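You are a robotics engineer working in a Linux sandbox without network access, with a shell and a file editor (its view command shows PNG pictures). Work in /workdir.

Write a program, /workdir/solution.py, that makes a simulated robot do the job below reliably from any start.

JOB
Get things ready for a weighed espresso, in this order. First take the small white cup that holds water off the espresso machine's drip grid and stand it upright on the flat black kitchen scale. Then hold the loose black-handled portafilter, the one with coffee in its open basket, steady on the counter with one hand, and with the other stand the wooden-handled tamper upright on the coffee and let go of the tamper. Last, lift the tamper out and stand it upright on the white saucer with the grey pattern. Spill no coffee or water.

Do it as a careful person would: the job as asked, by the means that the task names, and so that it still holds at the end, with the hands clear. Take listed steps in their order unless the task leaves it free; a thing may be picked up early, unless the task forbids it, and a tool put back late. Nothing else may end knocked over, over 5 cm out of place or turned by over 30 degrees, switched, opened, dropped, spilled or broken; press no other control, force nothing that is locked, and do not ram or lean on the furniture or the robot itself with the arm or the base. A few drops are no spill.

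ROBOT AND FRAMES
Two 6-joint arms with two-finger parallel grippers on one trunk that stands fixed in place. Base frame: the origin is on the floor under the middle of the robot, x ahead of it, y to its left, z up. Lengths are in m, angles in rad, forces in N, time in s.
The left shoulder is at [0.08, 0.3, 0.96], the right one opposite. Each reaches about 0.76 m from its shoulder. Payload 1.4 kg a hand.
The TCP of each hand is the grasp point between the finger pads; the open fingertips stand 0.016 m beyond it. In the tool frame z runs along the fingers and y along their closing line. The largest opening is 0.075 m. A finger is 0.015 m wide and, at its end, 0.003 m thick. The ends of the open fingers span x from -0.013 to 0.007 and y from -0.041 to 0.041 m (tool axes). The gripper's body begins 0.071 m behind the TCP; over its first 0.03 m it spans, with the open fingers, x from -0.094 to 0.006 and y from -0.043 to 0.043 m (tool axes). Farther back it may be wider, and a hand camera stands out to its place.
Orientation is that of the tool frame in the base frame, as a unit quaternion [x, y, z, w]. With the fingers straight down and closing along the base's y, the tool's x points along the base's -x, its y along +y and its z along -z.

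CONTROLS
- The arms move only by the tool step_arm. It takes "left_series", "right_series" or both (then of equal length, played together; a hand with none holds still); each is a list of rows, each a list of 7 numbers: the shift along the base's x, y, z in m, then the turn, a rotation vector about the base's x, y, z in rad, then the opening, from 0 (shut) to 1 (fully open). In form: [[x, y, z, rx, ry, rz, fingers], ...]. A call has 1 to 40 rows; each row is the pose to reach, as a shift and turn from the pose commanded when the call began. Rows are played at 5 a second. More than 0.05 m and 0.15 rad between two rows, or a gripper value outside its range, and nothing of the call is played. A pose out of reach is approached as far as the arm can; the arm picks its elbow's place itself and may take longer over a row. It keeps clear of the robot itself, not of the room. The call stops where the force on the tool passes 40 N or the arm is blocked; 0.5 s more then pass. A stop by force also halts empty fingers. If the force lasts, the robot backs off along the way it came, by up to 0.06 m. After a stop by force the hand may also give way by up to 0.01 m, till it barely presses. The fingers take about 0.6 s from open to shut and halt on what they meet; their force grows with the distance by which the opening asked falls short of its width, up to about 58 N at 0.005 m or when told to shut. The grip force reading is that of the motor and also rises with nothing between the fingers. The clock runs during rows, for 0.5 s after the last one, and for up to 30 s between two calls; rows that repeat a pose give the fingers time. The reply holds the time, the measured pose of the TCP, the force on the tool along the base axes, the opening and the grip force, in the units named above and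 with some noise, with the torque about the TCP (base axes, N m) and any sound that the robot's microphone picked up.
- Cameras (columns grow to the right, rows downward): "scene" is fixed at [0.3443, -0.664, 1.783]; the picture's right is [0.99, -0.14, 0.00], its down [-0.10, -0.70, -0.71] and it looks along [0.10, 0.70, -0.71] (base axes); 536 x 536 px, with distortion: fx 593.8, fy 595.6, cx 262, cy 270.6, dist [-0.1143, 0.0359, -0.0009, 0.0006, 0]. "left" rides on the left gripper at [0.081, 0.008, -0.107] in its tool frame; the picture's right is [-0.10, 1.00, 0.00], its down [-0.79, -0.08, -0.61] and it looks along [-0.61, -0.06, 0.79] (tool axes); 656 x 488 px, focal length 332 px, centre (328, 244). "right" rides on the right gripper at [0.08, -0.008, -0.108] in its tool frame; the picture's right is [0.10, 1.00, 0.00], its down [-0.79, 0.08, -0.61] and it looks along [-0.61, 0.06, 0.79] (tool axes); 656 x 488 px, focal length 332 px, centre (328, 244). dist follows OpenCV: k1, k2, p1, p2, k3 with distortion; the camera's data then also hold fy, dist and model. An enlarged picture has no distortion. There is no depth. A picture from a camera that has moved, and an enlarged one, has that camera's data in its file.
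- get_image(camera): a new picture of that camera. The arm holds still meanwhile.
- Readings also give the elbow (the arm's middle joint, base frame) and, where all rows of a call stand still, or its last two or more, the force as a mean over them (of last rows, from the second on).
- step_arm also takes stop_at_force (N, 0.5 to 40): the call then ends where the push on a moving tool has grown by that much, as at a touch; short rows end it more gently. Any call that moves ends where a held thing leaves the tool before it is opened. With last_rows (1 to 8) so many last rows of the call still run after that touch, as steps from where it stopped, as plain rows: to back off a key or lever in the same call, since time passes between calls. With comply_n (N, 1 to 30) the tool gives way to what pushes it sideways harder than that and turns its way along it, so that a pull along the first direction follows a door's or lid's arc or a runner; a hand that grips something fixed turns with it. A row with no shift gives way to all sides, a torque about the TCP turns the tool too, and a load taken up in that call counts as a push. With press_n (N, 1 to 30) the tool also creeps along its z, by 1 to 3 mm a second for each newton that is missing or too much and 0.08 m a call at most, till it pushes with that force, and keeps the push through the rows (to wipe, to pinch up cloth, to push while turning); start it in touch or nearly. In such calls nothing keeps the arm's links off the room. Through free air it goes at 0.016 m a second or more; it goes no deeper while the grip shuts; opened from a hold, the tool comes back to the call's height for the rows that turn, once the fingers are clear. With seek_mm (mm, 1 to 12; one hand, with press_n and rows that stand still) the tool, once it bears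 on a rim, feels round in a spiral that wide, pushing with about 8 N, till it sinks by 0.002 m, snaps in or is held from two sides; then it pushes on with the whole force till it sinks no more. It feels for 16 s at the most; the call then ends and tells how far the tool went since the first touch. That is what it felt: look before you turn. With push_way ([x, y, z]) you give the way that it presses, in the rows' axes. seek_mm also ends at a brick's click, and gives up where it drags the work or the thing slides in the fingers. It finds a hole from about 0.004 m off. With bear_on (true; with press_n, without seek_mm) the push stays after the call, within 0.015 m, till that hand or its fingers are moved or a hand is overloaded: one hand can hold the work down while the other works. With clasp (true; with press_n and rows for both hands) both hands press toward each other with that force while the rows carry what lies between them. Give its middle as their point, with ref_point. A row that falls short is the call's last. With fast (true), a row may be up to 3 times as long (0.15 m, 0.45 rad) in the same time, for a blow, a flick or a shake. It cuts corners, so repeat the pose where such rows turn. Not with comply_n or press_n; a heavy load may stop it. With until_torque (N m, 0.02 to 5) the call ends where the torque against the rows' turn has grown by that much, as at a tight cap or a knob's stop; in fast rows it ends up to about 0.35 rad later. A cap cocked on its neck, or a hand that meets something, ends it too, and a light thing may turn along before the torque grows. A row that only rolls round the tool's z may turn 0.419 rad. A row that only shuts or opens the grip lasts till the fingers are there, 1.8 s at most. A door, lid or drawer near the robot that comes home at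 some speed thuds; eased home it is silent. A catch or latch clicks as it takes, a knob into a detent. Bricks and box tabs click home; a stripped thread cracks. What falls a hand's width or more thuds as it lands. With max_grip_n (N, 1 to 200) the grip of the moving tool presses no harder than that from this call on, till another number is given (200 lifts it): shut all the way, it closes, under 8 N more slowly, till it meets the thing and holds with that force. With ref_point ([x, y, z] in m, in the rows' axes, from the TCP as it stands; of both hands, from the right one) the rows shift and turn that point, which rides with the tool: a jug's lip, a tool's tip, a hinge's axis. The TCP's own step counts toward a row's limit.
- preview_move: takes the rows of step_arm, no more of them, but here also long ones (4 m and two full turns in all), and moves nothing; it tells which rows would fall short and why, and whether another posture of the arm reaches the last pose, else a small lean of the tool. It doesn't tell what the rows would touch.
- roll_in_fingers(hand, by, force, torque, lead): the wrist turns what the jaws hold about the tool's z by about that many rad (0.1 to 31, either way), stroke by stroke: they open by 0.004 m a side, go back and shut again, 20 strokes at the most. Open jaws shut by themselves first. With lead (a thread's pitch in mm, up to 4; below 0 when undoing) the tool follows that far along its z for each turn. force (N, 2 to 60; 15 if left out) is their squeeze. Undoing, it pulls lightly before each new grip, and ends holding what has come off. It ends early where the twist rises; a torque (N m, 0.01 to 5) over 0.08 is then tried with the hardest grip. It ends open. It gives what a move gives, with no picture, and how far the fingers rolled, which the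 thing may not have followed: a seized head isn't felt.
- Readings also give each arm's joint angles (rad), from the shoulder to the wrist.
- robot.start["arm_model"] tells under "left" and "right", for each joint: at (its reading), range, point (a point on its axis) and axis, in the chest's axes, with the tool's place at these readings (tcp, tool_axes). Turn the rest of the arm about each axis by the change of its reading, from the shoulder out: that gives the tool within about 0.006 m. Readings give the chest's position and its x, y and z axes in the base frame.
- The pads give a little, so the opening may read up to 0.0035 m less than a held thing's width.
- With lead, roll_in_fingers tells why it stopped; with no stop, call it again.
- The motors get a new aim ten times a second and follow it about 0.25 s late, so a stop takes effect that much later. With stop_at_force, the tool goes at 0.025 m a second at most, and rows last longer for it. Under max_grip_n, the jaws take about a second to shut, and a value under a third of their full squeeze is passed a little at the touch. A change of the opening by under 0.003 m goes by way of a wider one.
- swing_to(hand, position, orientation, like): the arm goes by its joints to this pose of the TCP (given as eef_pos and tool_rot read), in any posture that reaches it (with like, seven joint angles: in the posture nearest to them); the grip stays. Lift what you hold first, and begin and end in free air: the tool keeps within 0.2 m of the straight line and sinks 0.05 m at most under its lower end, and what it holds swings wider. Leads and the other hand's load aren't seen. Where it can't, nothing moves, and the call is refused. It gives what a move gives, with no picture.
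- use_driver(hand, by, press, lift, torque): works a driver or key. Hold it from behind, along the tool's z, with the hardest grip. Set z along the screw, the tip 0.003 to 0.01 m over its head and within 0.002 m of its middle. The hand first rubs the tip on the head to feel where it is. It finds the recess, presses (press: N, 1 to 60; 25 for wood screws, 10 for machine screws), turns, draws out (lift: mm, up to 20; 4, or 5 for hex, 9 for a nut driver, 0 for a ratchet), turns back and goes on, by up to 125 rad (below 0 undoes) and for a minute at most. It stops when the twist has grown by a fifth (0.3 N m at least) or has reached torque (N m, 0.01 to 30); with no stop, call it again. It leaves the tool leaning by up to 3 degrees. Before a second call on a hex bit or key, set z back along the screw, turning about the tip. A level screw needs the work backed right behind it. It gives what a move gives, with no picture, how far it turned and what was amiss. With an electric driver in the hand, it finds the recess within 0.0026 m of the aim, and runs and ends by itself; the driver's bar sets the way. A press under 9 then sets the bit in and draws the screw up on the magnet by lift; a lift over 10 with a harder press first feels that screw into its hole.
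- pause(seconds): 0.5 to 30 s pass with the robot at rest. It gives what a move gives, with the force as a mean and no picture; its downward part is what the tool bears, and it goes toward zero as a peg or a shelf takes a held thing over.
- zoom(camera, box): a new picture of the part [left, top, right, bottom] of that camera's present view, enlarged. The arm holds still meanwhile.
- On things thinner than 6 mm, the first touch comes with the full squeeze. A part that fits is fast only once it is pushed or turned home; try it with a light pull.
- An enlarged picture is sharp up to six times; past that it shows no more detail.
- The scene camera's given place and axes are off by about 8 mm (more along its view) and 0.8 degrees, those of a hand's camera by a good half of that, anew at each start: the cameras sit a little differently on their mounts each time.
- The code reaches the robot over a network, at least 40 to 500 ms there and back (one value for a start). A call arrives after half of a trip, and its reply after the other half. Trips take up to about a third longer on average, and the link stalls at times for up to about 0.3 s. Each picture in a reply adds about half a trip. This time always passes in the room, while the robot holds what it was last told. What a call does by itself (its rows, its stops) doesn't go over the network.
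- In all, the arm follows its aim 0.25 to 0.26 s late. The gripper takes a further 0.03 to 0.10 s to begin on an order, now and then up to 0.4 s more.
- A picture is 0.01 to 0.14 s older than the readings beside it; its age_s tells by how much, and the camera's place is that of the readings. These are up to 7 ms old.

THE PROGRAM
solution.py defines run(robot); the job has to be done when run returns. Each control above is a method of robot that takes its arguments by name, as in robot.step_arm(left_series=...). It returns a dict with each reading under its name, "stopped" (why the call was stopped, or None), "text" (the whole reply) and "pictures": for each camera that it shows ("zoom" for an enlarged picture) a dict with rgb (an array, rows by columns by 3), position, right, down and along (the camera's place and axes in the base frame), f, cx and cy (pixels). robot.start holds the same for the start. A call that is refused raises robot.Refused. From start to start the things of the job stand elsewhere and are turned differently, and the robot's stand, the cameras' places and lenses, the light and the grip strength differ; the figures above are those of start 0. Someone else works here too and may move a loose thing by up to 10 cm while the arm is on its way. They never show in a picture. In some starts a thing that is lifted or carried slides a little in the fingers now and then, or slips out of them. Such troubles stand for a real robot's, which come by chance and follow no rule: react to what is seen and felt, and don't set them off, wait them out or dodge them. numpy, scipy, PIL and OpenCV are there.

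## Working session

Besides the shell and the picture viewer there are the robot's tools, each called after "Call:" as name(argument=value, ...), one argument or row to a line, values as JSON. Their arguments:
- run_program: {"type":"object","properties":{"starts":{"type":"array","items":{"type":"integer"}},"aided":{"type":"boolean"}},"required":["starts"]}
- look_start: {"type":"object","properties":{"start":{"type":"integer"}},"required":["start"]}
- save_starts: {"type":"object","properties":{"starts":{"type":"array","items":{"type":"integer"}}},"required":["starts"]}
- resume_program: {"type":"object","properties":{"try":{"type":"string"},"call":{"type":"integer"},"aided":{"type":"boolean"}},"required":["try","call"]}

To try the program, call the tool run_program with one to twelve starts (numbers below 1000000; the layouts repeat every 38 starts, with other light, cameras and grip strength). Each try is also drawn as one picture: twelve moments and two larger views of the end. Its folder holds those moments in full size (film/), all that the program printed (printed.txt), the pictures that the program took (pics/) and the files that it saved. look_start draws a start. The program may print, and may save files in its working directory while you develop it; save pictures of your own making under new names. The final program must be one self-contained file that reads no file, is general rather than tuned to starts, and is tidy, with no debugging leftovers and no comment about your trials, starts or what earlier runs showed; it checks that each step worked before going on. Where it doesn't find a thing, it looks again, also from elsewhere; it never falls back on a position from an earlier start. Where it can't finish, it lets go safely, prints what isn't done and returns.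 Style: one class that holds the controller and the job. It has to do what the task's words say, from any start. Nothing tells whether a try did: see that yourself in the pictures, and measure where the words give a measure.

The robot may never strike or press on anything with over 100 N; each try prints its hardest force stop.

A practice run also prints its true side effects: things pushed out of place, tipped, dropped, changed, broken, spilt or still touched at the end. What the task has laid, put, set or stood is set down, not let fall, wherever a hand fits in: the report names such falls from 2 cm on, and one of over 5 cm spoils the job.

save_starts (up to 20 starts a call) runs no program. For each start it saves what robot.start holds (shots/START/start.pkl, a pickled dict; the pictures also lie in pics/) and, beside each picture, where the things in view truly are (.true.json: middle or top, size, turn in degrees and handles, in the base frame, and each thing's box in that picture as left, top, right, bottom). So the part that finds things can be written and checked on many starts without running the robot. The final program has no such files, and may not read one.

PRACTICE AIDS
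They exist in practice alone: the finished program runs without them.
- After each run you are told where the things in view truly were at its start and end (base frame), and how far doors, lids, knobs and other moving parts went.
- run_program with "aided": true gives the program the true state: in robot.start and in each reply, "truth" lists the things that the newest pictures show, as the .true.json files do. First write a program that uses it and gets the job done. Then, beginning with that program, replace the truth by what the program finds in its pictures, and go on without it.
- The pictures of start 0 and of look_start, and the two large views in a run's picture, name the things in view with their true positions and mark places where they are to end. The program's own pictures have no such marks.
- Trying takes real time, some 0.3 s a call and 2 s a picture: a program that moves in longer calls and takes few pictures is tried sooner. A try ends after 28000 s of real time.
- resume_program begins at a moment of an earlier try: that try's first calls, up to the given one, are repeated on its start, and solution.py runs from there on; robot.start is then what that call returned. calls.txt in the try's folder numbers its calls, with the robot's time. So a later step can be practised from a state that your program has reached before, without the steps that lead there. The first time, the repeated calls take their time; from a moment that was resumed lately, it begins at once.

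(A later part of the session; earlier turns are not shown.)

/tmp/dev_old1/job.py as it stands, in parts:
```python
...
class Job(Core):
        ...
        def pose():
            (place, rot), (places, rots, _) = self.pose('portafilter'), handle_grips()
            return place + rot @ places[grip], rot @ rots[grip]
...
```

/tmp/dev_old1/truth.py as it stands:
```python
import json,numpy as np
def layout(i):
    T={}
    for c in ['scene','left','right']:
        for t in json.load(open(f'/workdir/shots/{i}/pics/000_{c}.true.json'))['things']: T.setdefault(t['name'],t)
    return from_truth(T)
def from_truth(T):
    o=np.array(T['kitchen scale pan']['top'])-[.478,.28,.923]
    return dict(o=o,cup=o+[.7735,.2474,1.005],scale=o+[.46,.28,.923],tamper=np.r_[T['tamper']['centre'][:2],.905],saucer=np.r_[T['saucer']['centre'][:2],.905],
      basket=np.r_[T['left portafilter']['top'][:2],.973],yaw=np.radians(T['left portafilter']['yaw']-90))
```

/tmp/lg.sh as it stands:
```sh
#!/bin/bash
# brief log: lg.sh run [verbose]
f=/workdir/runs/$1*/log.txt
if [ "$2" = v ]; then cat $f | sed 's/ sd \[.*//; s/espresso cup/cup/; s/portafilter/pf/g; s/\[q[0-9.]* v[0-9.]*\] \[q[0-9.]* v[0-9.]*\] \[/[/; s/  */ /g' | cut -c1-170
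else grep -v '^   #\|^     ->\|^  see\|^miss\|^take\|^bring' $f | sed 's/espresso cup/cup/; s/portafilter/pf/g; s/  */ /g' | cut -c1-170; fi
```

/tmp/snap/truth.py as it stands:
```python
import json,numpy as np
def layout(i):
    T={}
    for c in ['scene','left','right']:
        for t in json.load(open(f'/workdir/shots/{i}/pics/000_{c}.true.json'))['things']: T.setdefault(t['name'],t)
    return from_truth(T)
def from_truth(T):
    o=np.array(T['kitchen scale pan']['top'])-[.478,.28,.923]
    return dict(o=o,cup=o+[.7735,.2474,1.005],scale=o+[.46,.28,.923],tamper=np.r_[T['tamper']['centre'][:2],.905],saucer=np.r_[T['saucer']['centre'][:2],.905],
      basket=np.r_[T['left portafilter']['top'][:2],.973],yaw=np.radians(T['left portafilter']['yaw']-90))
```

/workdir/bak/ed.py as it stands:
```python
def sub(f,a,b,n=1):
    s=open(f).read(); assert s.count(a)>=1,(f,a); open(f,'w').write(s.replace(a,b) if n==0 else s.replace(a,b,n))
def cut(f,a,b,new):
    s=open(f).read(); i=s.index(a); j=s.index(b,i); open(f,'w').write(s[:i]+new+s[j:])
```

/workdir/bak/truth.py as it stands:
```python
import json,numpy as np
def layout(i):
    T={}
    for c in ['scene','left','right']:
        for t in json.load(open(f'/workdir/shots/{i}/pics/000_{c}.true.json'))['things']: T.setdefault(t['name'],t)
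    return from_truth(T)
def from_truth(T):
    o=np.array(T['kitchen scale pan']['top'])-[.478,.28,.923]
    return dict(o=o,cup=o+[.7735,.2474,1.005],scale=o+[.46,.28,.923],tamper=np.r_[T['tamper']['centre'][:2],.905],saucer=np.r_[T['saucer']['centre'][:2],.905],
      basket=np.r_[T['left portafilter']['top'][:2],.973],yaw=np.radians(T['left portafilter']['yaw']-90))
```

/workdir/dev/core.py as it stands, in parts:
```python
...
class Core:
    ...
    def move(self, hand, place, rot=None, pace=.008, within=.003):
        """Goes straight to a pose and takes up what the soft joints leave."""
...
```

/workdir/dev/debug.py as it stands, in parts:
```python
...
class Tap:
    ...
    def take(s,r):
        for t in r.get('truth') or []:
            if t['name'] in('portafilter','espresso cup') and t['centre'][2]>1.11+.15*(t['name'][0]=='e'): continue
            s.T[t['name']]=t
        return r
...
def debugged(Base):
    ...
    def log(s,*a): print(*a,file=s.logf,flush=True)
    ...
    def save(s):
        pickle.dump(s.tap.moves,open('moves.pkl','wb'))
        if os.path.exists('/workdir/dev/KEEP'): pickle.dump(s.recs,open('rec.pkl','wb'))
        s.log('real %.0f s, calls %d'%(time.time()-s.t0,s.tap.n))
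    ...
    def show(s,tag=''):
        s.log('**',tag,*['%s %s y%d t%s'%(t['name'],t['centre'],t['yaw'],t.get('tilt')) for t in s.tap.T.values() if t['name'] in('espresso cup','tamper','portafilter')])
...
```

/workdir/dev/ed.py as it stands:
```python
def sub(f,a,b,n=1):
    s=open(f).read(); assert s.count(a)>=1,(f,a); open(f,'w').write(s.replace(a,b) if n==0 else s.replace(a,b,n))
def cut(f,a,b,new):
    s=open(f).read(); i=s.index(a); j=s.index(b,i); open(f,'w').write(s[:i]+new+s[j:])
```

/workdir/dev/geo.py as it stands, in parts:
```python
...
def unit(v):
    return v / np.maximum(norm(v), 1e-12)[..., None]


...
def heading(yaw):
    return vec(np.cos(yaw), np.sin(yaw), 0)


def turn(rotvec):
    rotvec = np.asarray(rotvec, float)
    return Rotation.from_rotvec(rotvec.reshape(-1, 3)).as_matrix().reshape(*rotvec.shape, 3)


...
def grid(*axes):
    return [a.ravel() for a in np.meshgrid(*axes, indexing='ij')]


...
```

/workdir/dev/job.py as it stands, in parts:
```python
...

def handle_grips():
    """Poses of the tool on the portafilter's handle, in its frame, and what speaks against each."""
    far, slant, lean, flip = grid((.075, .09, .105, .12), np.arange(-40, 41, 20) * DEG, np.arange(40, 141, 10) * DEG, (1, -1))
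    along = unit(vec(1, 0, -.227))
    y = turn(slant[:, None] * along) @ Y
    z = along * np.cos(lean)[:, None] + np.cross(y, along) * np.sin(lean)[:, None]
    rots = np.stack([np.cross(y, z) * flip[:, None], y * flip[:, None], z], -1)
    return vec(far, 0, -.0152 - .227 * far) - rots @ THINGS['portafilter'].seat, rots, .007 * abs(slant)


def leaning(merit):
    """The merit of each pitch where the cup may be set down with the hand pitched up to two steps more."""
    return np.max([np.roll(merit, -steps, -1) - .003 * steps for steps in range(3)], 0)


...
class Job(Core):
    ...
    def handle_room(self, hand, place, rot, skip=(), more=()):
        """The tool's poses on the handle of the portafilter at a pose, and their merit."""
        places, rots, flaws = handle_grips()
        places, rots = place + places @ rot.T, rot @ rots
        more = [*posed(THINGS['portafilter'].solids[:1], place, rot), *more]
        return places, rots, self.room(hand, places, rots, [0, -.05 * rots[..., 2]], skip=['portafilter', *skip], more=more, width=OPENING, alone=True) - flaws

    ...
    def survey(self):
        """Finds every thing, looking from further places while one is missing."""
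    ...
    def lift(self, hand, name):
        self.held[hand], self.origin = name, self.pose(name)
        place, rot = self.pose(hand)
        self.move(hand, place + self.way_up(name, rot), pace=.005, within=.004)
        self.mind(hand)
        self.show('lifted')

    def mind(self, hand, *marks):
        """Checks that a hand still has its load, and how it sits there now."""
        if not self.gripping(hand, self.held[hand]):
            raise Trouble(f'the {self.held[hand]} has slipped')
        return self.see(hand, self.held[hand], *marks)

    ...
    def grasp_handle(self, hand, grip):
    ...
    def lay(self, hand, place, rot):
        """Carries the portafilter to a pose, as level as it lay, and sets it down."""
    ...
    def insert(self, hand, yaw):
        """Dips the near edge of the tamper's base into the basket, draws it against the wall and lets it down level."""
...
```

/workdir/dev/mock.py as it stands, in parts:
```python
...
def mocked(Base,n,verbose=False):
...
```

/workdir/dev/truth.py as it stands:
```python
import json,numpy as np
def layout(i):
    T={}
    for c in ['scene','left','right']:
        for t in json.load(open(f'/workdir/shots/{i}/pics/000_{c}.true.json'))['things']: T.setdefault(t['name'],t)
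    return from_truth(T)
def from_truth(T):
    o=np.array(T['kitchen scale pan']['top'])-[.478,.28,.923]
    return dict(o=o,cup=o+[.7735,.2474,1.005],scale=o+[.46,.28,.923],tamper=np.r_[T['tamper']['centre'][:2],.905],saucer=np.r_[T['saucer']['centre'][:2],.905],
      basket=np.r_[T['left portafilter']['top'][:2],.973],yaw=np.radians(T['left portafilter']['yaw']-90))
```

View /tmp/a.png

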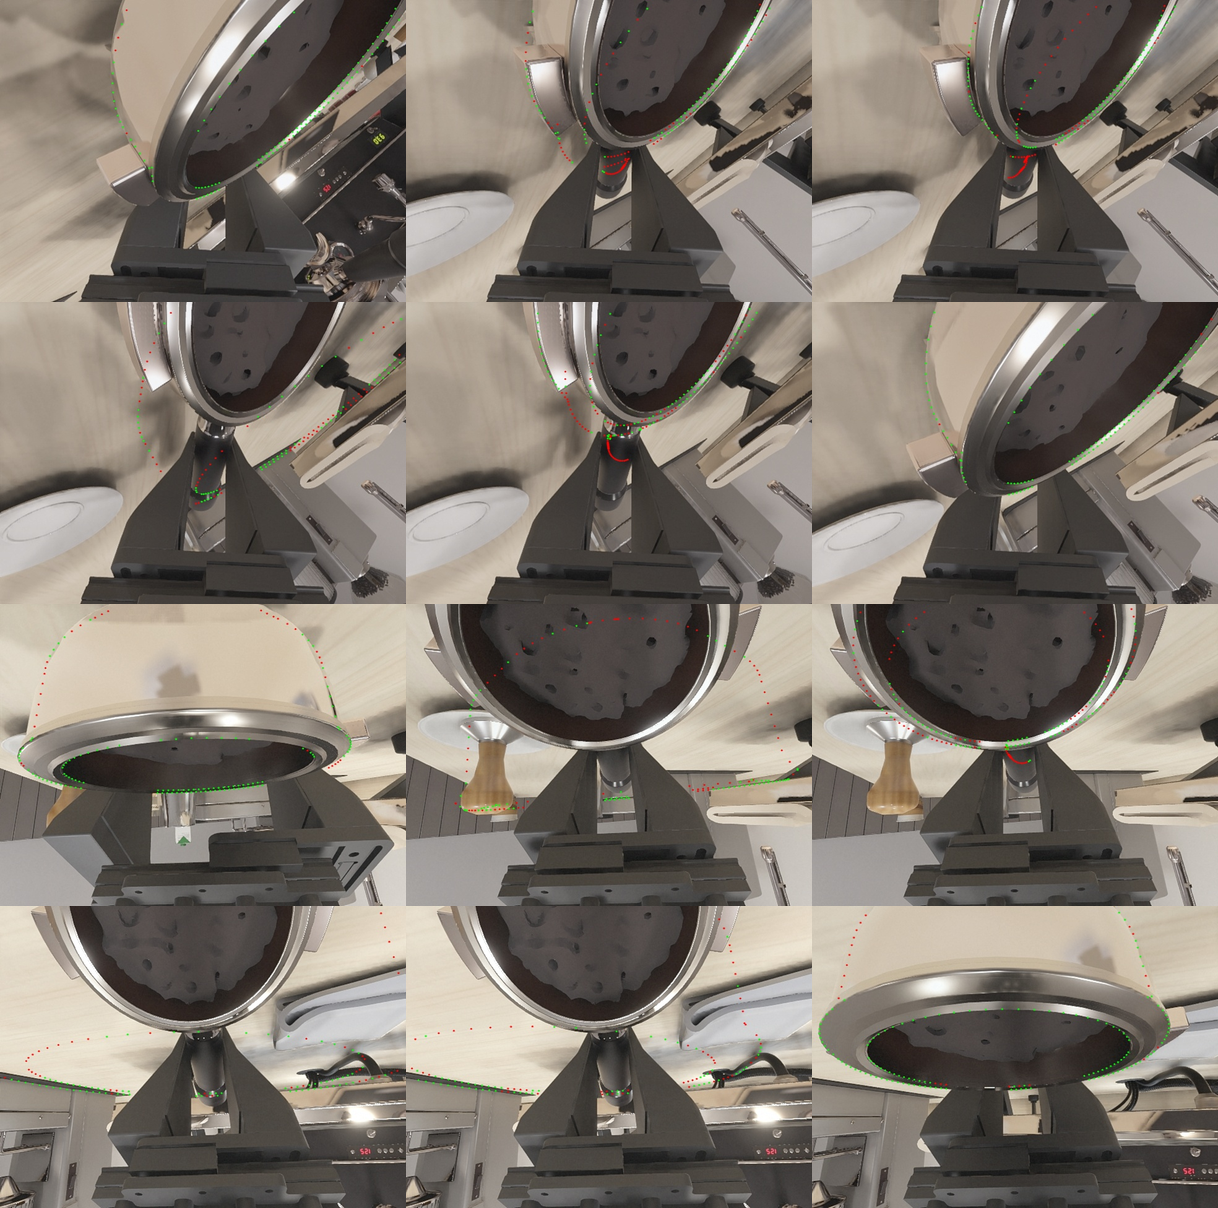

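```bash
cd /workdir/dev; python - <<'E'
import re
from truth import *
L=open('/tmp/mock_all.txt').read().split('\n')
for a,b in zip(L[::2],L[1::2]):
    n=int(a.split()[0]); W=layout(n); parts=[p.strip() for p in b.split('|')]
    keep=[p for p in parts if p.startswith(('hold','turn','back'))][:4]
    if any(p.startswith('turn') for p in keep):
        print(n,'dy %.2f'%W['o'][1],'pf',np.round(W['basket'][:2],2),'%d'%((np.degrees(W['yaw'])+180)%360-180),'tam',np.round(W['tamper'][:2],2),'sau',np.round(W['saucer'][:2],2),re.sub(r'np.float64|np.int64|  +|0.973\d*','',' | '.join(keep))[:150])
E
/tmp/lg.sh 025_start40 v | awk '/^hold 0.024 right 391/,/^TROUBLE/' | cut -c1-140
```

```text
0 dy 0.00 pf [ 0.51 -0.  ] 2 tam [0.45 0.1 ] sau [ 0.45 -0.17] hold -1.000 | turn right grip 90 to [0.520.] -65 shift 0.006 hold 0.017 1 | hold 0.017 right 188 | back 0 ((0.0007957228399608155), 'right', (90))
6 dy -0.10 pf [ 0.42 -0.12] 2 tam [ 0.54 -0.01] sau [ 0.51 -0.27] hold 0.006 | turn right grip 72 to [ 0.38-0.04] -65 shift 0.019 hold 0.022 8 | hold 0.022 right 80 | back 0 ((0.019282921574578955), 'right', (72))
8 dy -0.10 pf [ 0.4  -0.18] 20 tam [ 0.47 -0.02] sau [ 0.4  -0.35] hold -0.002 | turn right grip 70 to [ 0.45-0.12] -65 shift 0.019 hold 0.018 8 | hold 0.018 right 188 | back 0 ((0.019027438194582254), 'right', (70))
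12 dy -0.30 pf [ 0.52 -0.26] -90 tam [ 0.5  -0.16] sau [ 0.38 -0.51] hold -0.237 | turn right grip 80 to [ 0.38-0.2] -89 shift 0.022 hold 0.024 2 | hold 0.023 right 276 | back 0 ((0.022096899689362712), 'right', (80))
14 dy 0.00 pf [ 0.49 -0.02] 3 tam [0.35 0.11] sau [ 0.53 -0.23] hold -0.003 | turn right grip 68 to [ 0.415 -0.08] 65 shift 0.015 hold 0.019 2 | hold 0.018 left 146 | back 0 ((0.015342613315433233), 'right', (68))
15 dy 0.00 pf [ 0.45 -0.05] 7 tam [0.34 0.12] sau [ 0.39 -0.2 ] hold 0.007 | turn right grip 46 to [ 0.45-0.04] 65 shift 0.019 hold 0.022 1 | hold 0.023 left 36 | back 0 ((0.01879219097922103), 'right', (46))
17 dy -0.60 pf [ 0.37 -0.67] -4 tam [ 0.34 -0.51] sau [ 0.44 -0.86] hold -1.000 | turn right grip 26 to [ 0.38-0.16] 65 shift 0.019 hold 0.025 1 | hold -1.000 | turn right grip 26 to [ 0.38-0.16] 65 shift 0.019 hold 0.
18 dy 0.00 pf [ 0.51 -0.04] 8 tam [0.39 0.14] sau [ 0.42 -0.19] hold -1.000 | turn right grip 66 to [ 0.52-0.04] -65 shift 0.007 hold 0.018 1 | hold 0.018 right 188 | back 1 ((0.01534261331543326), 'right', (68))
19 dy 0.10 pf [0.5  0.12] -6 tam [0.35 0.12] sau [ 0.41 -0.05] hold -1.000 | turn left grip 44 to [0.485 0.12] -65 shift 0.009 hold 0.019 2 | hold 0.020 right 83 | back 1 ((0.01879219097922099), 'left', (46))
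21 dy -0.10 pf [ 0.55 -0.11] -148 tam [ 0.44 -0.  ] sau [ 0.52 -0.36] hold 0.001 | turn right grip 57 to [ 0.52-0.08] -150 shift 0.025 hold 0.022 2 | hold 0.022 right 391 | back 0 ((0.02469940950240015), 'right', (57))
22 dy -0.10 pf [ 0.44 -0.1 ] -5 tam [0.44 0.05] sau [ 0.45 -0.39] hold 0.004 | turn right grip 70 to [ 0.45-0.08] -65 shift 0.019 hold 0.022 2 | hold 0.023 right 80 | back 0 ((0.019027438194582143), 'right', (70))
23 dy 0.10 pf [0.49 0.01] 4 tam [0.49 0.18] sau [ 0.44 -0.18] hold -0.004 | turn left grip 24 to [0.415 0.08] -65 shift 0.015 hold 0.019 2 | hold 0.019 right 83 | back 0 ((0.015342613315433101), 'left', (24))
27 dy 0.00 pf [ 0.43 -0.04] 16 tam [0.42 0.14] sau [ 0.54 -0.24] hold -0.000 | turn right grip 70 to [0.415 0.] -65 shift 0.016 hold 0.022 8 | hold 0.022 right 80 | back 0 ((0.01543841539020216), 'right', (70))
29 dy -0.30 pf [ 0.39 -0.3 ] -16 tam [ 0.41 -0.2 ] sau [ 0.45 -0.47] hold -0.117 | turn right grip 22 to [0.380.16] 89 shift 0.007 hold 0.024 1 | hold -0.118 | turn right grip 22 to [0.380.160.9729] 89 shift 0.007 hold 
30 dy -0.10 pf [ 0.5  -0.09] -4 tam [ 0.39 -0.09] sau [ 0.46 -0.23] hold -0.004 | turn right grip 68 to [ 0.52-0.04] -65 shift 0.015 hold 0.017 2 | hold 0.017 right 188 | back 0 ((0.015342613315433386), 'right', (68))
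33 dy -0.05 pf [ 0.54 -0.1 ] 13 tam [0.44 0.08] sau [ 0.53 -0.24] hold -1.000 | turn right grip 44 to [ 0.485 -0.08] 65 shift 0.009 hold 0.013 1 | hold 0.013 left 36 | back 0 ((0.009372101691812648), 'right', (44))
36 dy -0.40 pf [ 0.48 -0.39] -10 tam [ 0.37 -0.28] sau [ 0.52 -0.56] hold -0.443 | turn right grip 46 to [0.380.04] 65 shift 0.019 hold 0.022 2 | hold 0.022 left 36 | back 0 ((0.018792190979220635), 'right', (46))
hold 0.024 right 391
plan tamper left None 0.0237 pitch 52
 #55 t139.2 l n13 d [-116.9 -67.7 150.7] p [0.3206, 0.304, 1.1262] F [-3.1, 1.4, -6.6] w 0.0748 0.0 
take pf right (np.int64(0),) 0.0237
 #56 t146.7 r n33 d [ 197.5 279.8 -152.9] p [0.5098, -0.0228, 0.9811] F [-7.3, -3.1, -2.6] w 0.0751 0.2 
 see 59 (#57) right pf [q0.93 v1.00] d [ 9.8 10.7 0.7] r [-1.2 -0.4 -0.2]
 -> [0.5042 0.1413 0.9736] err [-6.8 3.3 0.6] tilt [ 0.3 -0.1] cam b [ -5.7 -5.2 -13.2] w [0.7 2.8 0.4]
take pf right (np.int64(0),) -0.0116
TROUBLE the right hand has no room to take the pf
```

```bash
cd /workdir; cat > solution.py <<'E'
import sys; sys.path.insert(0,'/workdir/dev')
from debug import *
from job import *
def run(robot):
    b=debugged(Job)(robot); hand='right'
    try:
        b.survey()
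        for far,slant,lean in (.053,0,90),(.047,0,90),(.055,0,115):
            def options():
                place,rot=b.pose('portafilter'); along=unit(vec(1,0,-.227)); y=turn(slant*DEG*along)@Y
                z=along*np.cos(lean*DEG)+np.cross(y,along)*np.sin(lean*DEG); R=np.stack([np.cross(y,z),y,z],-1)
                if R[0,0]>0: R=R*(-1,-1,1)
                p=vec(far,0,-.0152-.227*far)-R@THINGS['portafilter'].seat
                return (place+rot@p)[None],(rot@R)[None],np.array([.02])
            b.take(hand,'portafilter',options)
            b.lift(hand,'portafilter'); p,R=b.pose(hand); o=b.origin
            for d in (0,0,.015),(-.03,-.05,.015),(0,0,.015):
                b.move(hand,p+d,R,pace=.012); b.mind(hand); b.show('moved')
            b.lay(hand,*o)
    except Exception: b.log(traceback.format_exc()); print('EXC')
    b.save()
E
```

```text
(no output)
```

Call:
run_program(
  starts=[15],
  aided=true,
)

```text
start 15: the program ran to its end; ended at 8 s after 5 calls; force stops 0; side effects: none; picture: runs/026_start15/film.png
truly, at the start (base frame, m): espresso cup middle [0.772, 0.237, 1.032], turned -98.0 degrees; kitchen scale pan top [0.478, 0.28, 0.923], turned -90.0 degrees; portafilter middle [0.519, -0.043, 0.938], turned 97.0 degrees; tamper middle [0.34, 0.121, 0.948], turned 47.0 degrees; left portafilter top [0.449, -0.052, 0.955], turned 97.0 degrees; saucer middle [0.386, -0.199, 0.913], turned 40.0 degrees; kitchen scale tare button middle [0.374, 0.225, 0.924], slid to -0.0 (shut 0.0, open 0.002); kitchen scale middle [0.46, 0.28, 0.914], turned -90.0 degrees; steel milk jug middle [0.598, -0.43, 0.96], turned -95.0 degrees; dry rag middle [0.668, 0.131, 0.917], its own corners [[0.611, 0.19, 0.908], [0.607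, 0.18, 0.914], [0.591, 0.169, 0.915], [0.612, 0.189, 0.924]], 29% lying open
truly, at the end (base frame, m): espresso cup middle [0.772, 0.237, 1.032], turned -98.0 degrees; kitchen scale pan top [0.478, 0.28, 0.923], turned -90.0 degrees; portafilter middle [0.519, -0.043, 0.938], turned 97.0 degrees; tamper middle [0.34, 0.121, 0.948], turned 47.0 degrees; left portafilter top [0.449, -0.052, 0.955], turned 97.0 degrees; saucer middle [0.386, -0.199, 0.913], turned 40.0 degrees; kitchen scale tare button middle [0.374, 0.225, 0.924], slid to -0.0 (shut 0.0, open 0.002); kitchen scale middle [0.46, 0.28, 0.914], turned -90.0 degrees; steel milk jug middle [0.598, -0.43, 0.96], turned -95.0 degrees
truly, parts that move: kitchen scale tare button slides from 0 (shut) to 2 (open) mm: -0 at the start, -0 to -0 on the way, -0 at the end
EXC
```

```bash
cd /workdir; tail -22 runs/026_start15/log.txt
```

```text
     -> [ 0.386  -0.2019  0.905 ] err [-0.  -2.9 -0. ] tilt [ 0. -0.] cam b [ 1.2 -2.  -0.1] w [ 0.7  0.4 -1.2]
  see 13 (#5) right portafilter [q0.88 v1.00] [q0.86 v1.00] [q0.87 v1.00] d [-4.  -1.5  0.3] r [-0.4  0.2  0.8] sd [1.5 1.5 1.3]
     -> [ 0.4494 -0.0557  0.9718] err [ 0.4 -3.7 -1.2] tilt [-0.2 -0.3] cam b [ 1.2 -1.5 -1. ] w [ 0.9  0.3 -1.9]
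  see 14 (#5) right cup [q0.64 v0.95] [q0.63 v0.94] [q0.66 v0.95] d [-0.6 -4.6 -3.2] r [ 1.3  2.9 -0.9] sd [9.3 9.  2.5]
  see 15 (#5) right cup [q0.65 v0.95] [q0.67 v0.95] [q0.66 v0.95] d [ 0.4 -4.2 -3.4] r [ -0.1   3.  -14.1] sd [9.  8.6 2.4]
     -> [0.7698 0.2451 1.0051] err [-3.7 -2.3  0.1] tilt [-0.  0.] cam b [ 0.2 -1.  -2. ] w [ 0.8 -0.4 -1.7]
take portafilter right (np.int64(0),) 0.0200
Traceback (most recent call last):
  File "solution.py", line 15, in run
    b.take(hand,'portafilter',options)
    ~~~~~~^^^^^^^^^^^^^^^^^^^^^^^^^^^^
  File "/workdir/dev/job.py", line 226, in take
    self.travel(hand, *goal)
    ~~~~~~~~~~~^^^^^^^^^^^^^
  File "/workdir/dev/core.py", line 409, in travel
    self.follow(hand, self.way(hand, (place, rot)), .022)
                      ~~~~~~~~^^^^^^^^^^^^^^^^^^^^
  File "/workdir/dev/core.py", line 404, in way
    raise Trouble(f'the {hand} arm finds no clear way')
core.Trouble: the right arm finds no clear way

real 25 s, calls 5
```

```bash
cd /workdir/dev; python - <<'E'
from ed import *
cut('job.py','def handle_grips():','def leaning','''def handle_grips():
    """Poses of the tool on the portafilter's handle, in its frame, and what speaks against each."""
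    far, slant, lean, flip = grid((.05, .056, .062, .075, .09, .105, .12), np.arange(-40, 41, 20) * DEG, np.arange(40, 141, 10) * DEG, (1, -1))
    along = unit(vec(1, 0, -.227))
    y = turn(slant[:, None] * along) @ Y
    z = along * np.cos(lean)[:, None] + np.cross(y, along) * np.sin(lean)[:, None]
    rots = np.stack([np.cross(y, z) * flip[:, None], y * flip[:, None], z], -1)
    places = vec(far, 0, -.0152 - .227 * far) - rots @ THINGS['portafilter'].seat
    rim = ((.035 * heading(np.arange(-40, 41, 10) * DEG) - places[:, None]) @ rots)[..., 0].min(1)
    keep = (far > .07) | (rim > .009)
    return places[keep], rots[keep], .007 * abs(slant[keep])


''')
E
python - <<'E'
from mock import *
from job import *
p,R,f=handle_grips(); print(len(p))
for n in 15,0,17,33,19,12,21:
    b=mocked(Job,n)
    for h in SIDE:
        m=b.handle_room(h,*b.pose('portafilter'))[2]
        o=[i for i in np.argsort(p[:,0]) if m[i]>0][:7]
        print(n,h,' '.join('%d:x%d p%d s%d m%d;'%(i,p[i,0]*1e3,np.degrees(np.arctan2(-R[i][2,2],R[i][0,2])),f[i]/.007/DEG+.5,m[i]*1e3) for i in o))
E
```

```text
570
15 left 40:x53 p65 s40 m5; 41:x53 p77 s40 m4; 85:x59 p65 s40 m9; 86:x59 p77 s40 m9; 130:x71 p45 s40 m4; 152:x71 p51 s20 m6; 132:x71 p55 s40 m6;
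15 right 76:x53 p65 s40 m5; 67:x53 p71 s20 m11; 77:x53 p77 s40 m4; 121:x59 p65 s40 m9; 112:x59 p71 s20 m15; 122:x59 p77 s40 m9; 218:x71 p45 s40 m4;
0 left 130:x71 p45 s40 m4; 152:x71 p51 s20 m6;
0 right 76:x53 p65 s40 m5; 121:x59 p65 s40 m9; 218:x71 p45 s40 m4; 196:x71 p51 s20 m6; 220:x71 p55 s40 m6; 330:x86 p55 s40 m0;
17 left 
17 right 40:x53 p65 s40 m5; 49:x53 p71 s20 m11; 41:x53 p77 s40 m4; 42:x54 p89 s40 m2; 85:x59 p65 s40 m9; 94:x59 p71 s20 m15; 86:x59 p77 s40 m9;
33 left 130:x71 p45 s40 m4;
33 right 218:x71 p45 s40 m4; 196:x71 p51 s20 m6; 174:x71 p52 s0 m9;
19 left 218:x71 p45 s40 m4; 196:x71 p51 s20 m6; 152:x71 p51 s20 m6; 174:x71 p52 s0 m9; 176:x71 p62 s0 m3;
19 right 218:x71 p45 s40 m4;
12 left 
12 right 24:x47 p81 s20 m8; 25:x48 p92 s20 m7; 26:x48 p102 s20 m6; 27:x49 p113 s20 m5; 28:x49 p123 s20 m5; 29:x50 p134 s20 m5; 76:x53 p65 s40 m5;
21 left 77:x53 p77 s40 m4; 78:x54 p89 s40 m2; 79:x54 p102 s40 m2; 80:x55 p115 s40 m1; 81:x55 p128 s40 m0; 122:x59 p77 s40 m5; 123:x60 p89 s40 m7;
21 right 229:x77 p102 s40 m4; 207:x77 p102 s20 m19; 185:x77 p102 s0 m22; 231:x77 p115 s40 m3; 209:x77 p113 s20 m18; 165:x77 p113 s20 m18; 187:x78 p112 s0 m25;
```

```bash
cd /workdir; cat > solution.py <<'E'
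import sys; sys.path.insert(0,'/workdir/dev')
from debug import *
from job import *
def run(robot):
    b=debugged(Job)(robot); hand='right'
    try:
        b.survey()
        for grip in 67,112:
            b.grasp_handle(hand,grip)
            b.lift(hand,'portafilter'); p,R=b.pose(hand); o=b.origin
            for d in (0,0,.015),(.0,.06,.015),(0,0,.015):
                b.move(hand,p+d,R,pace=.014); b.mind(hand); b.show('moved')
            b.lay(hand,*o)
    except Exception: b.log(traceback.format_exc()); print('EXC')
    b.save()
E
```

```text
(no output)
```

Call:
run_program(
  starts=[15],
  aided=true,
)

```text
start 15: the program ran to its end; ended at 157 s after 62 calls; force stops 0; side effects: none; picture: runs/027_start15/film.png
truly, at the start (base frame, m): espresso cup middle [0.772, 0.237, 1.032], turned -98.0 degrees; kitchen scale pan top [0.478, 0.28, 0.923], turned -90.0 degrees; portafilter middle [0.519, -0.043, 0.938], turned 97.0 degrees; tamper middle [0.34, 0.121, 0.948], turned 47.0 degrees; left portafilter top [0.449, -0.052, 0.955], turned 97.0 degrees; saucer middle [0.386, -0.199, 0.913], turned 40.0 degrees; kitchen scale tare button middle [0.374, 0.225, 0.924], slid to -0.0 (shut 0.0, open 0.002); kitchen scale middle [0.46, 0.28, 0.914], turned -90.0 degrees; steel milk jug middle [0.598, -0.43, 0.96], turned -95.0 degrees; dry rag middle [0.668, 0.131, 0.917], its own corners [[0.611, 0.19, 0.908], [0.607, 0.18, 0.914], [0.591, 0.169, 0.915], [0.612, 0.189, 0.924]], 29% lying open
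truly, at the end (base frame, m): espresso cup middle [0.772, 0.237, 1.032], turned -98.0 degrees; kitchen scale pan top [0.478, 0.28, 0.923], turned -90.0 degrees; portafilter middle [0.517, -0.041, 0.938], turned 97.0 degrees; tamper middle [0.34, 0.121, 0.948], turned 47.0 degrees; left portafilter top [0.447, -0.05, 0.955], turned 97.0 degrees; saucer middle [0.386, -0.199, 0.913], turned 40.0 degrees; kitchen scale tare button middle [0.374, 0.225, 0.924], slid to -0.0 (shut 0.0, open 0.002); kitchen scale middle [0.46, 0.28, 0.914], turned -90.0 degrees; dry rag middle [0.668, 0.131, 0.917], its own corners [[0.611, 0.19, 0.908], [0.607, 0.18, 0.914], [0.591, 0.169, 0.915], [0.612, 0.189, 0.924]], 29% lying open; steam wand rag middle [0.765, -0.101, 1.013], its own corners [[0.836, -0.059, 1.02], [0.837, -0.14, 1.015], [0.698, -0.142, 1.014], [0.697, -0.062, 1.02]], 38% lying open; portafilter middle [0.714, 0.082, 1.123], turned -100.0 degrees; steam wand middle [0.775, -0.108, 1.167], turned to -0.0 degrees (shut 0.0, open 30.0); steel milk jug middle [0.598, -0.43, 0.96], turned -95.0 degrees; drip grid middle [0.767, 0.229, 1.015], turned -90.0 degrees; right brew lever middle [0.747, 0.089, 1.312], turned to -28.0 degrees (shut -28.0, open 28.0)
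truly, parts that move: kitchen scale tare button slides from 0 (shut) to 2 (open) mm: -0 at the start, -0 to -0 on the way, -0 at the end; steam wand turns from 0 (shut) to 30 (open) degrees: -0 at the start, -0 to -0 on the way, -0 at the end; right brew lever turns from -28 (shut) to 28 (open) degrees: -28 at the start, -28 to -28 on the way, -28 at the end; hot water spout turns from -24 (shut) to 24 (open) degrees: 0 at the start, 0 to 0 on the way, 0 at the end
```

```bash
cd /workdir; /tmp/lg.sh 027 v | awk '/^take/,/^real/' | sed 's/cup \[[^p]*pf/pf/; s/tamper.*//' | cut -c1-140
```

```text
take pf right (np.int64(0),) 0.0118
 #6 t24.6 r n22 d [ 166.7 228.7 -111.1] p [0.4778, -0.073, 1.0216] F [-5.8, -2.9, -4.1] w 0.0751 0.2 
 see 16 (#7) right pf [q1.00 v0.90] d [0.8 1.2 3.4] r [ 1.5 -0.3 -0. ]
 -> [ 0.4494 -0.0541 0.9719] err [ 0.4 -2.1 -1.1] tilt [ 0. -0.6] cam b [ 0.9 -2.5 -4.3] w [ 0.3 0.5 -1.6]
take pf right (np.int64(0),) 0.0118
 #8 t27.8 r n5 d [ 8.3 8.3 -20.7] p [0.4865, -0.0656, 1.006] F [0.0, 0.2, 1.8] w 0.0751 0.0 
 see 17 (#9) right pf [q1.01 v0.88] d [ 0.1 0.1 -0.7] r [ 1.3 -0.3 -0.1]
 -> [ 0.4493 -0.0544 0.9719] err [ 0.3 -2.4 -1.1] tilt [ 0.1 -0.6] cam b [ 0.8 -2.7 -3.8] w [ 0.1 0.6 -1.6]
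miss [ 1.8523 -0.1482 60.932 ]
 #10 t31.0 r n6 d [ 7.1 8.9 -29. ] p [0.4927, -0.0559, 0.9769] F [0.0, -1.2, 2.6] w 0.0751 0.0 
 see 18 (#11) right pf [q1.01 v0.90] d [ 0.1 0.4 -0.7] r [ 0.8 -0.4 -0.1]
 -> [ 0.4492 -0.0544 0.9719] err [ 0.2 -2.4 -1.1] tilt [ 0.2 -0.7] cam b [ 0.7 -3.1 -3.4] w [ 0. 0.7 -1.6]
miss [-0.5783 1.0039 30.2729]
 #12 t34.5 r n6 d [ 8.5 11.1 -26.8] p [0.5013, -0.0439, 0.9508] F [0.0, -1.0, 1.7] w 0.0751 0.0 
 see 19 (#13) right pf [q1.03 v0.84] d [ 0. 0.5 -0.4] r [ 0.3 -0.5 -0. ]
 -> [ 0.4492 -0.0544 0.9719] err [ 0.2 -2.4 -1.1] tilt [ 0.2 -0.7] cam b [ 0.7 -3.5 -3.2] w [ 0.1 0.8 -1.6]
miss [-0.0784 -0.6586 0.6624]
 #14 t37.4 r n2 d [0. 0. 0.] p [0.501, -0.0436, 0.9463] F [-3.2, -2.2, -0.5] w 0.0203 54.2 {'max_grip_n': 200} 
** taken pf [0.519, -0.043, 0.938] y97 t2 
 #15 t40.4 r n12 d [ 5.4 6.4 45.7] p [0.4996, -0.0449, 0.9607] F [-4.6, -3.2, -8.2] w 0.0203 53.9 
 see 20 (#16) right pf [q1.06 v0.64] d [-0.4 0.2 -1.3] r [-0.2 -1.3 -0.2]
 -> [ 0.4478 -0.0551 0.9864] err [-0.2 -3.1 1.4] tilt [-0.4 -0.4] cam b [ 0.6 -3.5 -3. ] w [ 0. 0.8 -1.7]
** lifted pf [0.518, -0.044, 0.951] y97 t2 
 #17 t43.1 r n5 d [-0.8 -0.4 14.8] p [0.4996, -0.0447, 0.9813] F [-5.7, -2.4, -7.5] w 0.0203 53.4 
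 see 21 (#18) right pf [q1.04 v0.61] d [-0. 0.1 0. ] r [ 0. -0.5 -0.1]
 -> [ 0.4476 -0.0549 1.0064] err [ 0.6 -2.9 0.4] tilt [-0.3 -1.3] cam b [ 0.7 -3.4 -3. ] w [ 0. 0.8 -1.6]
** moved pf [0.518, -0.044, 0.972] y97 t2 
 #19 t51.4 r n31 d [-0.6 36.3 -2.6] p [0.4999, -0.0081, 0.977] F [2.0, 0.9, -3.4] w 0.0203 54.3 
 #20 t58.2 r n31 d [-1.9 23. -3.5] p [0.4978, 0.0145, 0.9741] F [-2.5, -1.9, -4.4] w 0.0203 54.3 
 see 22 (#21) right pf [q1.04 v0.62] d [-0.1 -0. 0. ] r [ 0. -0.3 -0.2]
 -> [0.4458 0.0036 0.9989] err [-1.2 -3.4 0.9] tilt [-0.1 -1.7] cam b [ 0.9 -3.5 -3.1] w [-0. 0.8 -1.6]
** moved pf [0.517, 0.016, 0.965] y97 t3 
 #22 t66.7 r n31 d [ 0.2 -15.6 4.8] p [0.4985, 0.001, 0.9657] F [3.1, 1.7, -5.7] w 0.0203 54.1 
 #23 t73.3 r n30 d [ 1.2 -48.3 -0.8] p [0.4988, -0.0487, 0.9679] F [5.9, 4.1, -3.6] w 0.0203 54.1 
 #24 t74.3 r n2 d [ 1.1 8.5 13.7] p [0.5019, -0.0436, 0.9794] F [-1.0, -0.7, -6.8] w 0.0203 54.5 
 see 23 (#25) right pf [q1.06 v0.61] d [-0.2 0.1 -0.2] r [ 0. -0.2 0. ]
 -> [ 0.4495 -0.0538 1.0043] err [-0.5 -2.8 1.3] tilt [-0.3 -1.6] cam b [ 0.7 -3.5 -3. ] w [ 0. 0.8 -1.6]
** moved pf [0.52, -0.043, 0.969] y97 t2 
 #26 t77.6 r n4 d [ -0.8 -4.3 -19.1] p [0.4987, -0.0448, 0.9648] F [6.7, 3.0, -2.6] w 0.0203 53.5 
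 see 24 (#27) right pf [q1.06 v0.60] d [ 0.1 -0. -0.3] r [-0.1 -0.1 -0. ]
 -> [ 0.447 -0.0554 0.9907] err [ 1. -4.4 0.7] tilt [ 0.1 -0.4] cam b [ 0.6 -3.5 -2.9] w [ 0. 0.8 -1.7]
 #28 t80.7 r n4 d [ 3. 1.4 -10.2] p [0.5016, -0.0436, 0.9582] F [5.1, 2.1, -2.8] w 0.0203 53.6 
 see 25 (#29) right pf [q1.06 v0.60] d [-0.2 0. 0.1] r [ 0.1 -0. 0.1]
 -> [ 0.4495 -0.0541 0.9837] err [ 0.5 -4.1 0.7] tilt [ 0.1 -0.8] cam b [ 0.6 -3.5 -2.9] w [ 0. 0.8 -1.6]
 #30 t85.3 r n13 d [ -5.3 -6.4 -38.1] p [0.4997, -0.0442, 0.947] F [6.5, 3.1, 4.2] w 0.0203 53.9 
** down 0.0112 of 0.0168 pf [0.517, -0.043, 0.938] y97 t2 
 #31 t86.7 r n2 d [0. 0. 0.] p [0.5019, -0.0432, 0.9451] F [3.7, 1.1, 1.7] w 0.0751 0.1 {'max_grip_n': 200} 
 #32 t89.3 r n10 d [-15.5 -19.8 53.4] p [0.488, -0.0611, 0.9914] F [1.5, 0.4, -0.5] w 0.0751 0.0 
 see 26 (#33) right pf [q1.01 v0.90] d [ 0.9 -0.9 0.9] r [ 0.5 0.3 -0.3]
 -> [ 0.4482 -0.0562 0.973 ] err [ 1.2 -4.2 -0. ] tilt [ 1. -0.9] cam b [ 0.5 -3.3 -3.1] w [ 0. 0.9 -1.6]
** stood pf [0.517, -0.042, 0.938] y98 t2 
take pf right (np.int64(0),) 0.0151
 #34 t92.1 r n3 d [ -3.9 -12.4 29.8] p [0.485, -0.0727, 1.0235] F [3.8, 1.8, 1.1] w 0.0751 0.0 
 see 27 (#35) right pf [q1.03 v0.81] d [-0. -0.4 0.5] r [-0. 0.3 0.2]
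 -> [ 0.4481 -0.0563 0.9731] err [ 1.1 -4.3 0.1] tilt [ 1.1 -0.7] cam b [ 0.5 -3.1 -3.3] w [ 0.2 1. -1.6]
take pf right (np.int64(0),) 0.0151
 #36 t95.2 r n5 d [ 6.2 9.6 -32.6] p [0.4882, -0.0666, 1.0007] F [-6.4, -2.8, -2.0] w 0.0751 0.0 
 see 28 (#37) right pf [q1.01 v0.84] d [-0.9 1.7 -0.7] r [-0.1 0.1 0.2]
 -> [ 0.4479 -0.0562 0.9731] err [ 0.9 -4.2 0.1] tilt [ 1.3 -0.6] cam b [ 1.1 -4.3 -2.9] w [ 0.3 1.1 -1.5]
miss [-1.824 2.2432 58.6767]
 #38 t98.3 r n6 d [ 9. 12.2 -24.5] p [0.4966, -0.0539, 0.9793] F [-2.3, -1.9, 1.5] w 0.0751 0.0 
 see 29 (#39) right pf [q1.02 v0.83] d [-0. 0.9 -0.8] r [ 0.2 -0.1 0.1]
 -> [ 0.4479 -0.0561 0.9731] err [ 0.9 -4.1 0.1] tilt [ 1.4 -0.5] cam b [ 1.2 -4.9 -2.5] w [ 0.4 1.2 -1.4]
miss [ 0.0973 -1.0267 33.42 ]
 #40 t101.5 r n7 d [ 8.5 11. -30.4] p [0.5063, -0.0427, 0.9508] F [-2.3, -1.1, 1.5] w 0.0751 0.0 
 see 30 (#41) right pf [q1.02 v0.78] d [ 0.4 0.1 -0.5] r [-0.4 -0.3 0.2]
 -> [ 0.448 -0.056 0.9731] err [ 1. -4. 0.1] tilt [ 1.3 -0.6] cam b [ 0.9 -5.1 -2.1] w [ 0.4 1.1 -1.5]
miss [ 0.8707 -0.7067 1.7762]
 #42 t104.2 r n2 d [0. 0. 0.] p [0.5064, -0.0422, 0.9444] F [-0.1, -0.4, 0.6] w 0.0209 53.9 {'max_grip_n': 200} 
** taken pf [0.517, -0.043, 0.938] y97 t2 
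 #43 t107.2 r n12 d [ 5.6 6.6 46.3] p [0.5062, -0.0431, 0.964] F [-1.6, -0.7, -6.7] w 0.0209 54.2 
 see 31 (#44) right pf [q1.05 v0.55] d [-0.7 -0.2 -0.7] r [-0.7 -1.3 -0.1]
 -> [ 0.4473 -0.0567 0.9925] err [ 0.3 -4.7 2.5] tilt [ 0.4 -1. ] cam b [ 1. -5. -2.] w [ 0.4 1.1 -1.5]
** lifted pf [0.517, -0.044, 0.957] y97 t2 
 #45 t109.9 r n5 d [-0.8 -0.4 14.8] p [0.5066, -0.0429, 0.9823] F [-11.3, -5.6, -10.4] w 0.0209 54.0 
 see 32 (#46) right pf [q1.05 v0.55] d [ 0.1 0.1 -0.3] r [-0.1 -0.5 -0.2]
 -> [ 0.4477 -0.0565 1.0102] err [ 0.7 -4.5 2.2] tilt [ 0.4 -1.6] cam b [ 1.1 -5. -1.9] w [ 0.4 1.2 -1.5]
** moved pf [0.518, -0.044, 0.975] y97 t3 
 #47 t118.0 r n31 d [-0.9 32.9 -0.9] p [0.5056, -0.0099, 0.9817] F [-1.7, -1.6, -5.0] w 0.0209 54.0 
 #48 t124.6 r n30 d [-3.1 25.7 -3.5] p [0.5024, 0.0157, 0.9769] F [-2.8, -2.5, -4.9] w 0.0209 53.8 
 see 33 (#49) right pf [q1.04 v0.54] d [-0.1 -0. -0.2] r [ 0. -0.9 0. ]
 -> [0.4435 0.0015 1.0041] err [-0.5 -5.5 2.1] tilt [ 0.6 -2.5] cam b [ 1.3 -5.1 -2. ] w [ 0.4 1.2 -1.5]
** moved pf [0.514, 0.016, 0.97] y97 t4 
 #50 t132.9 r n30 d [ 0.4 -15.3 4.7] p [0.5023, 0.0015, 0.9673] F [7.5, 5.1, -2.7] w 0.0209 53.9 
 #51 t139.5 r n30 d [ 2.8 -48.1 -0.3] p [0.5042, -0.0465, 0.9702] F [3.8, 0.8, -4.9] w 0.0209 53.7 
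 #52 t140.5 r n2 d [-1.3 6.4 13.5] p [0.5063, -0.0423, 0.989] F [6.8, 3.5, -3.1] w 0.0209 53.5 
 #53 t141.6 r n3 d [ 4. -3. -23.1] p [0.5065, -0.0439, 0.9752] F [1.6, 0.4, -4.0] w 0.0209 54.0 
 see 34 (#54) right pf [q1.06 v0.53] d [-0.3 0. -1. ] r [ 0.2 -0.7 -0. ]
 -> [ 0.4474 -0.0569 1.0026] err [ 1.4 -5.9 1.6] tilt [ 0.3 -2. ] cam b [ 1. -5. -1.9] w [ 0.4 1.1 -1.5]
** moved pf [0.516, -0.043, 0.968] y97 t3 
 #55 t144.5 r n2 d [ -0.7 1.9 -11.4] p [0.5062, -0.0421, 0.9629] F [-4.5, -1.7, -5.6] w 0.0209 54.2 
 see 35 (#56) right pf [q1.08 v0.53] d [-0.1 0.3 0.2] r [-0.1 -0.2 -0.1]
 -> [ 0.448 -0.0565 0.9922] err [ 2. -6.5 2.2] tilt [ 1.3 -0.5] cam b [ 1. -5.1 -1.9] w [ 0.3 1.2 -1.5]
 #57 t147.3 r n4 d [ 1.2 -0.8 -2.2] p [0.5071, -0.0422, 0.9506] F [6.4, 3.7, -2.2] w 0.0209 53.7 
 see 36 (#58) right pf [q1.08 v0.53] d [ 0.1 -0. -0.2] r [-0. -0.1 -0.1]
 -> [ 0.449 -0.0561 0.9801] err [ 2. -6.1 3.1] tilt [ 1. -0.3] cam b [ 1. -5.1 -1.9] w [ 0.3 1.2 -1.5]
 #59 t151.6 r n12 d [ -5.2 -6.6 -33.6] p [0.5069, -0.0421, 0.9451] F [6.3, 3.6, 3.2] w 0.0209 54.1 
** down 0.0055 of 0.0120 pf [0.517, -0.041, 0.938] y97 t2 
 #60 t153.8 r n2 d [0. 0. 0.] p [0.5066, -0.0414, 0.9448] F [0.0, 0.1, -0.4] w 0.0751 0.1 {'max_grip_n': 200} 
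 #61 t156.4 r n10 d [-15.6 -19.8 53.6] p [0.4936, -0.0606, 0.9912] F [-0.9, 0.2, -1.2] w 0.0751 0.1 
 see 37 (#62) right pf [q1.01 v0.84] d [0.5 0.1 1.2] r [-0.2 0.9 -0.1]
 -> [ 0.4485 -0.0559 0.9742] err [ 1.5 -5.9 1.2] tilt [ 1.3 -0.7] cam b [ 0.9 -5. -2.1] w [ 0.3 1.2 -1.5]
** stood pf [0.517, -0.041, 0.938] y97 t2 
real 338 s, calls 62
```

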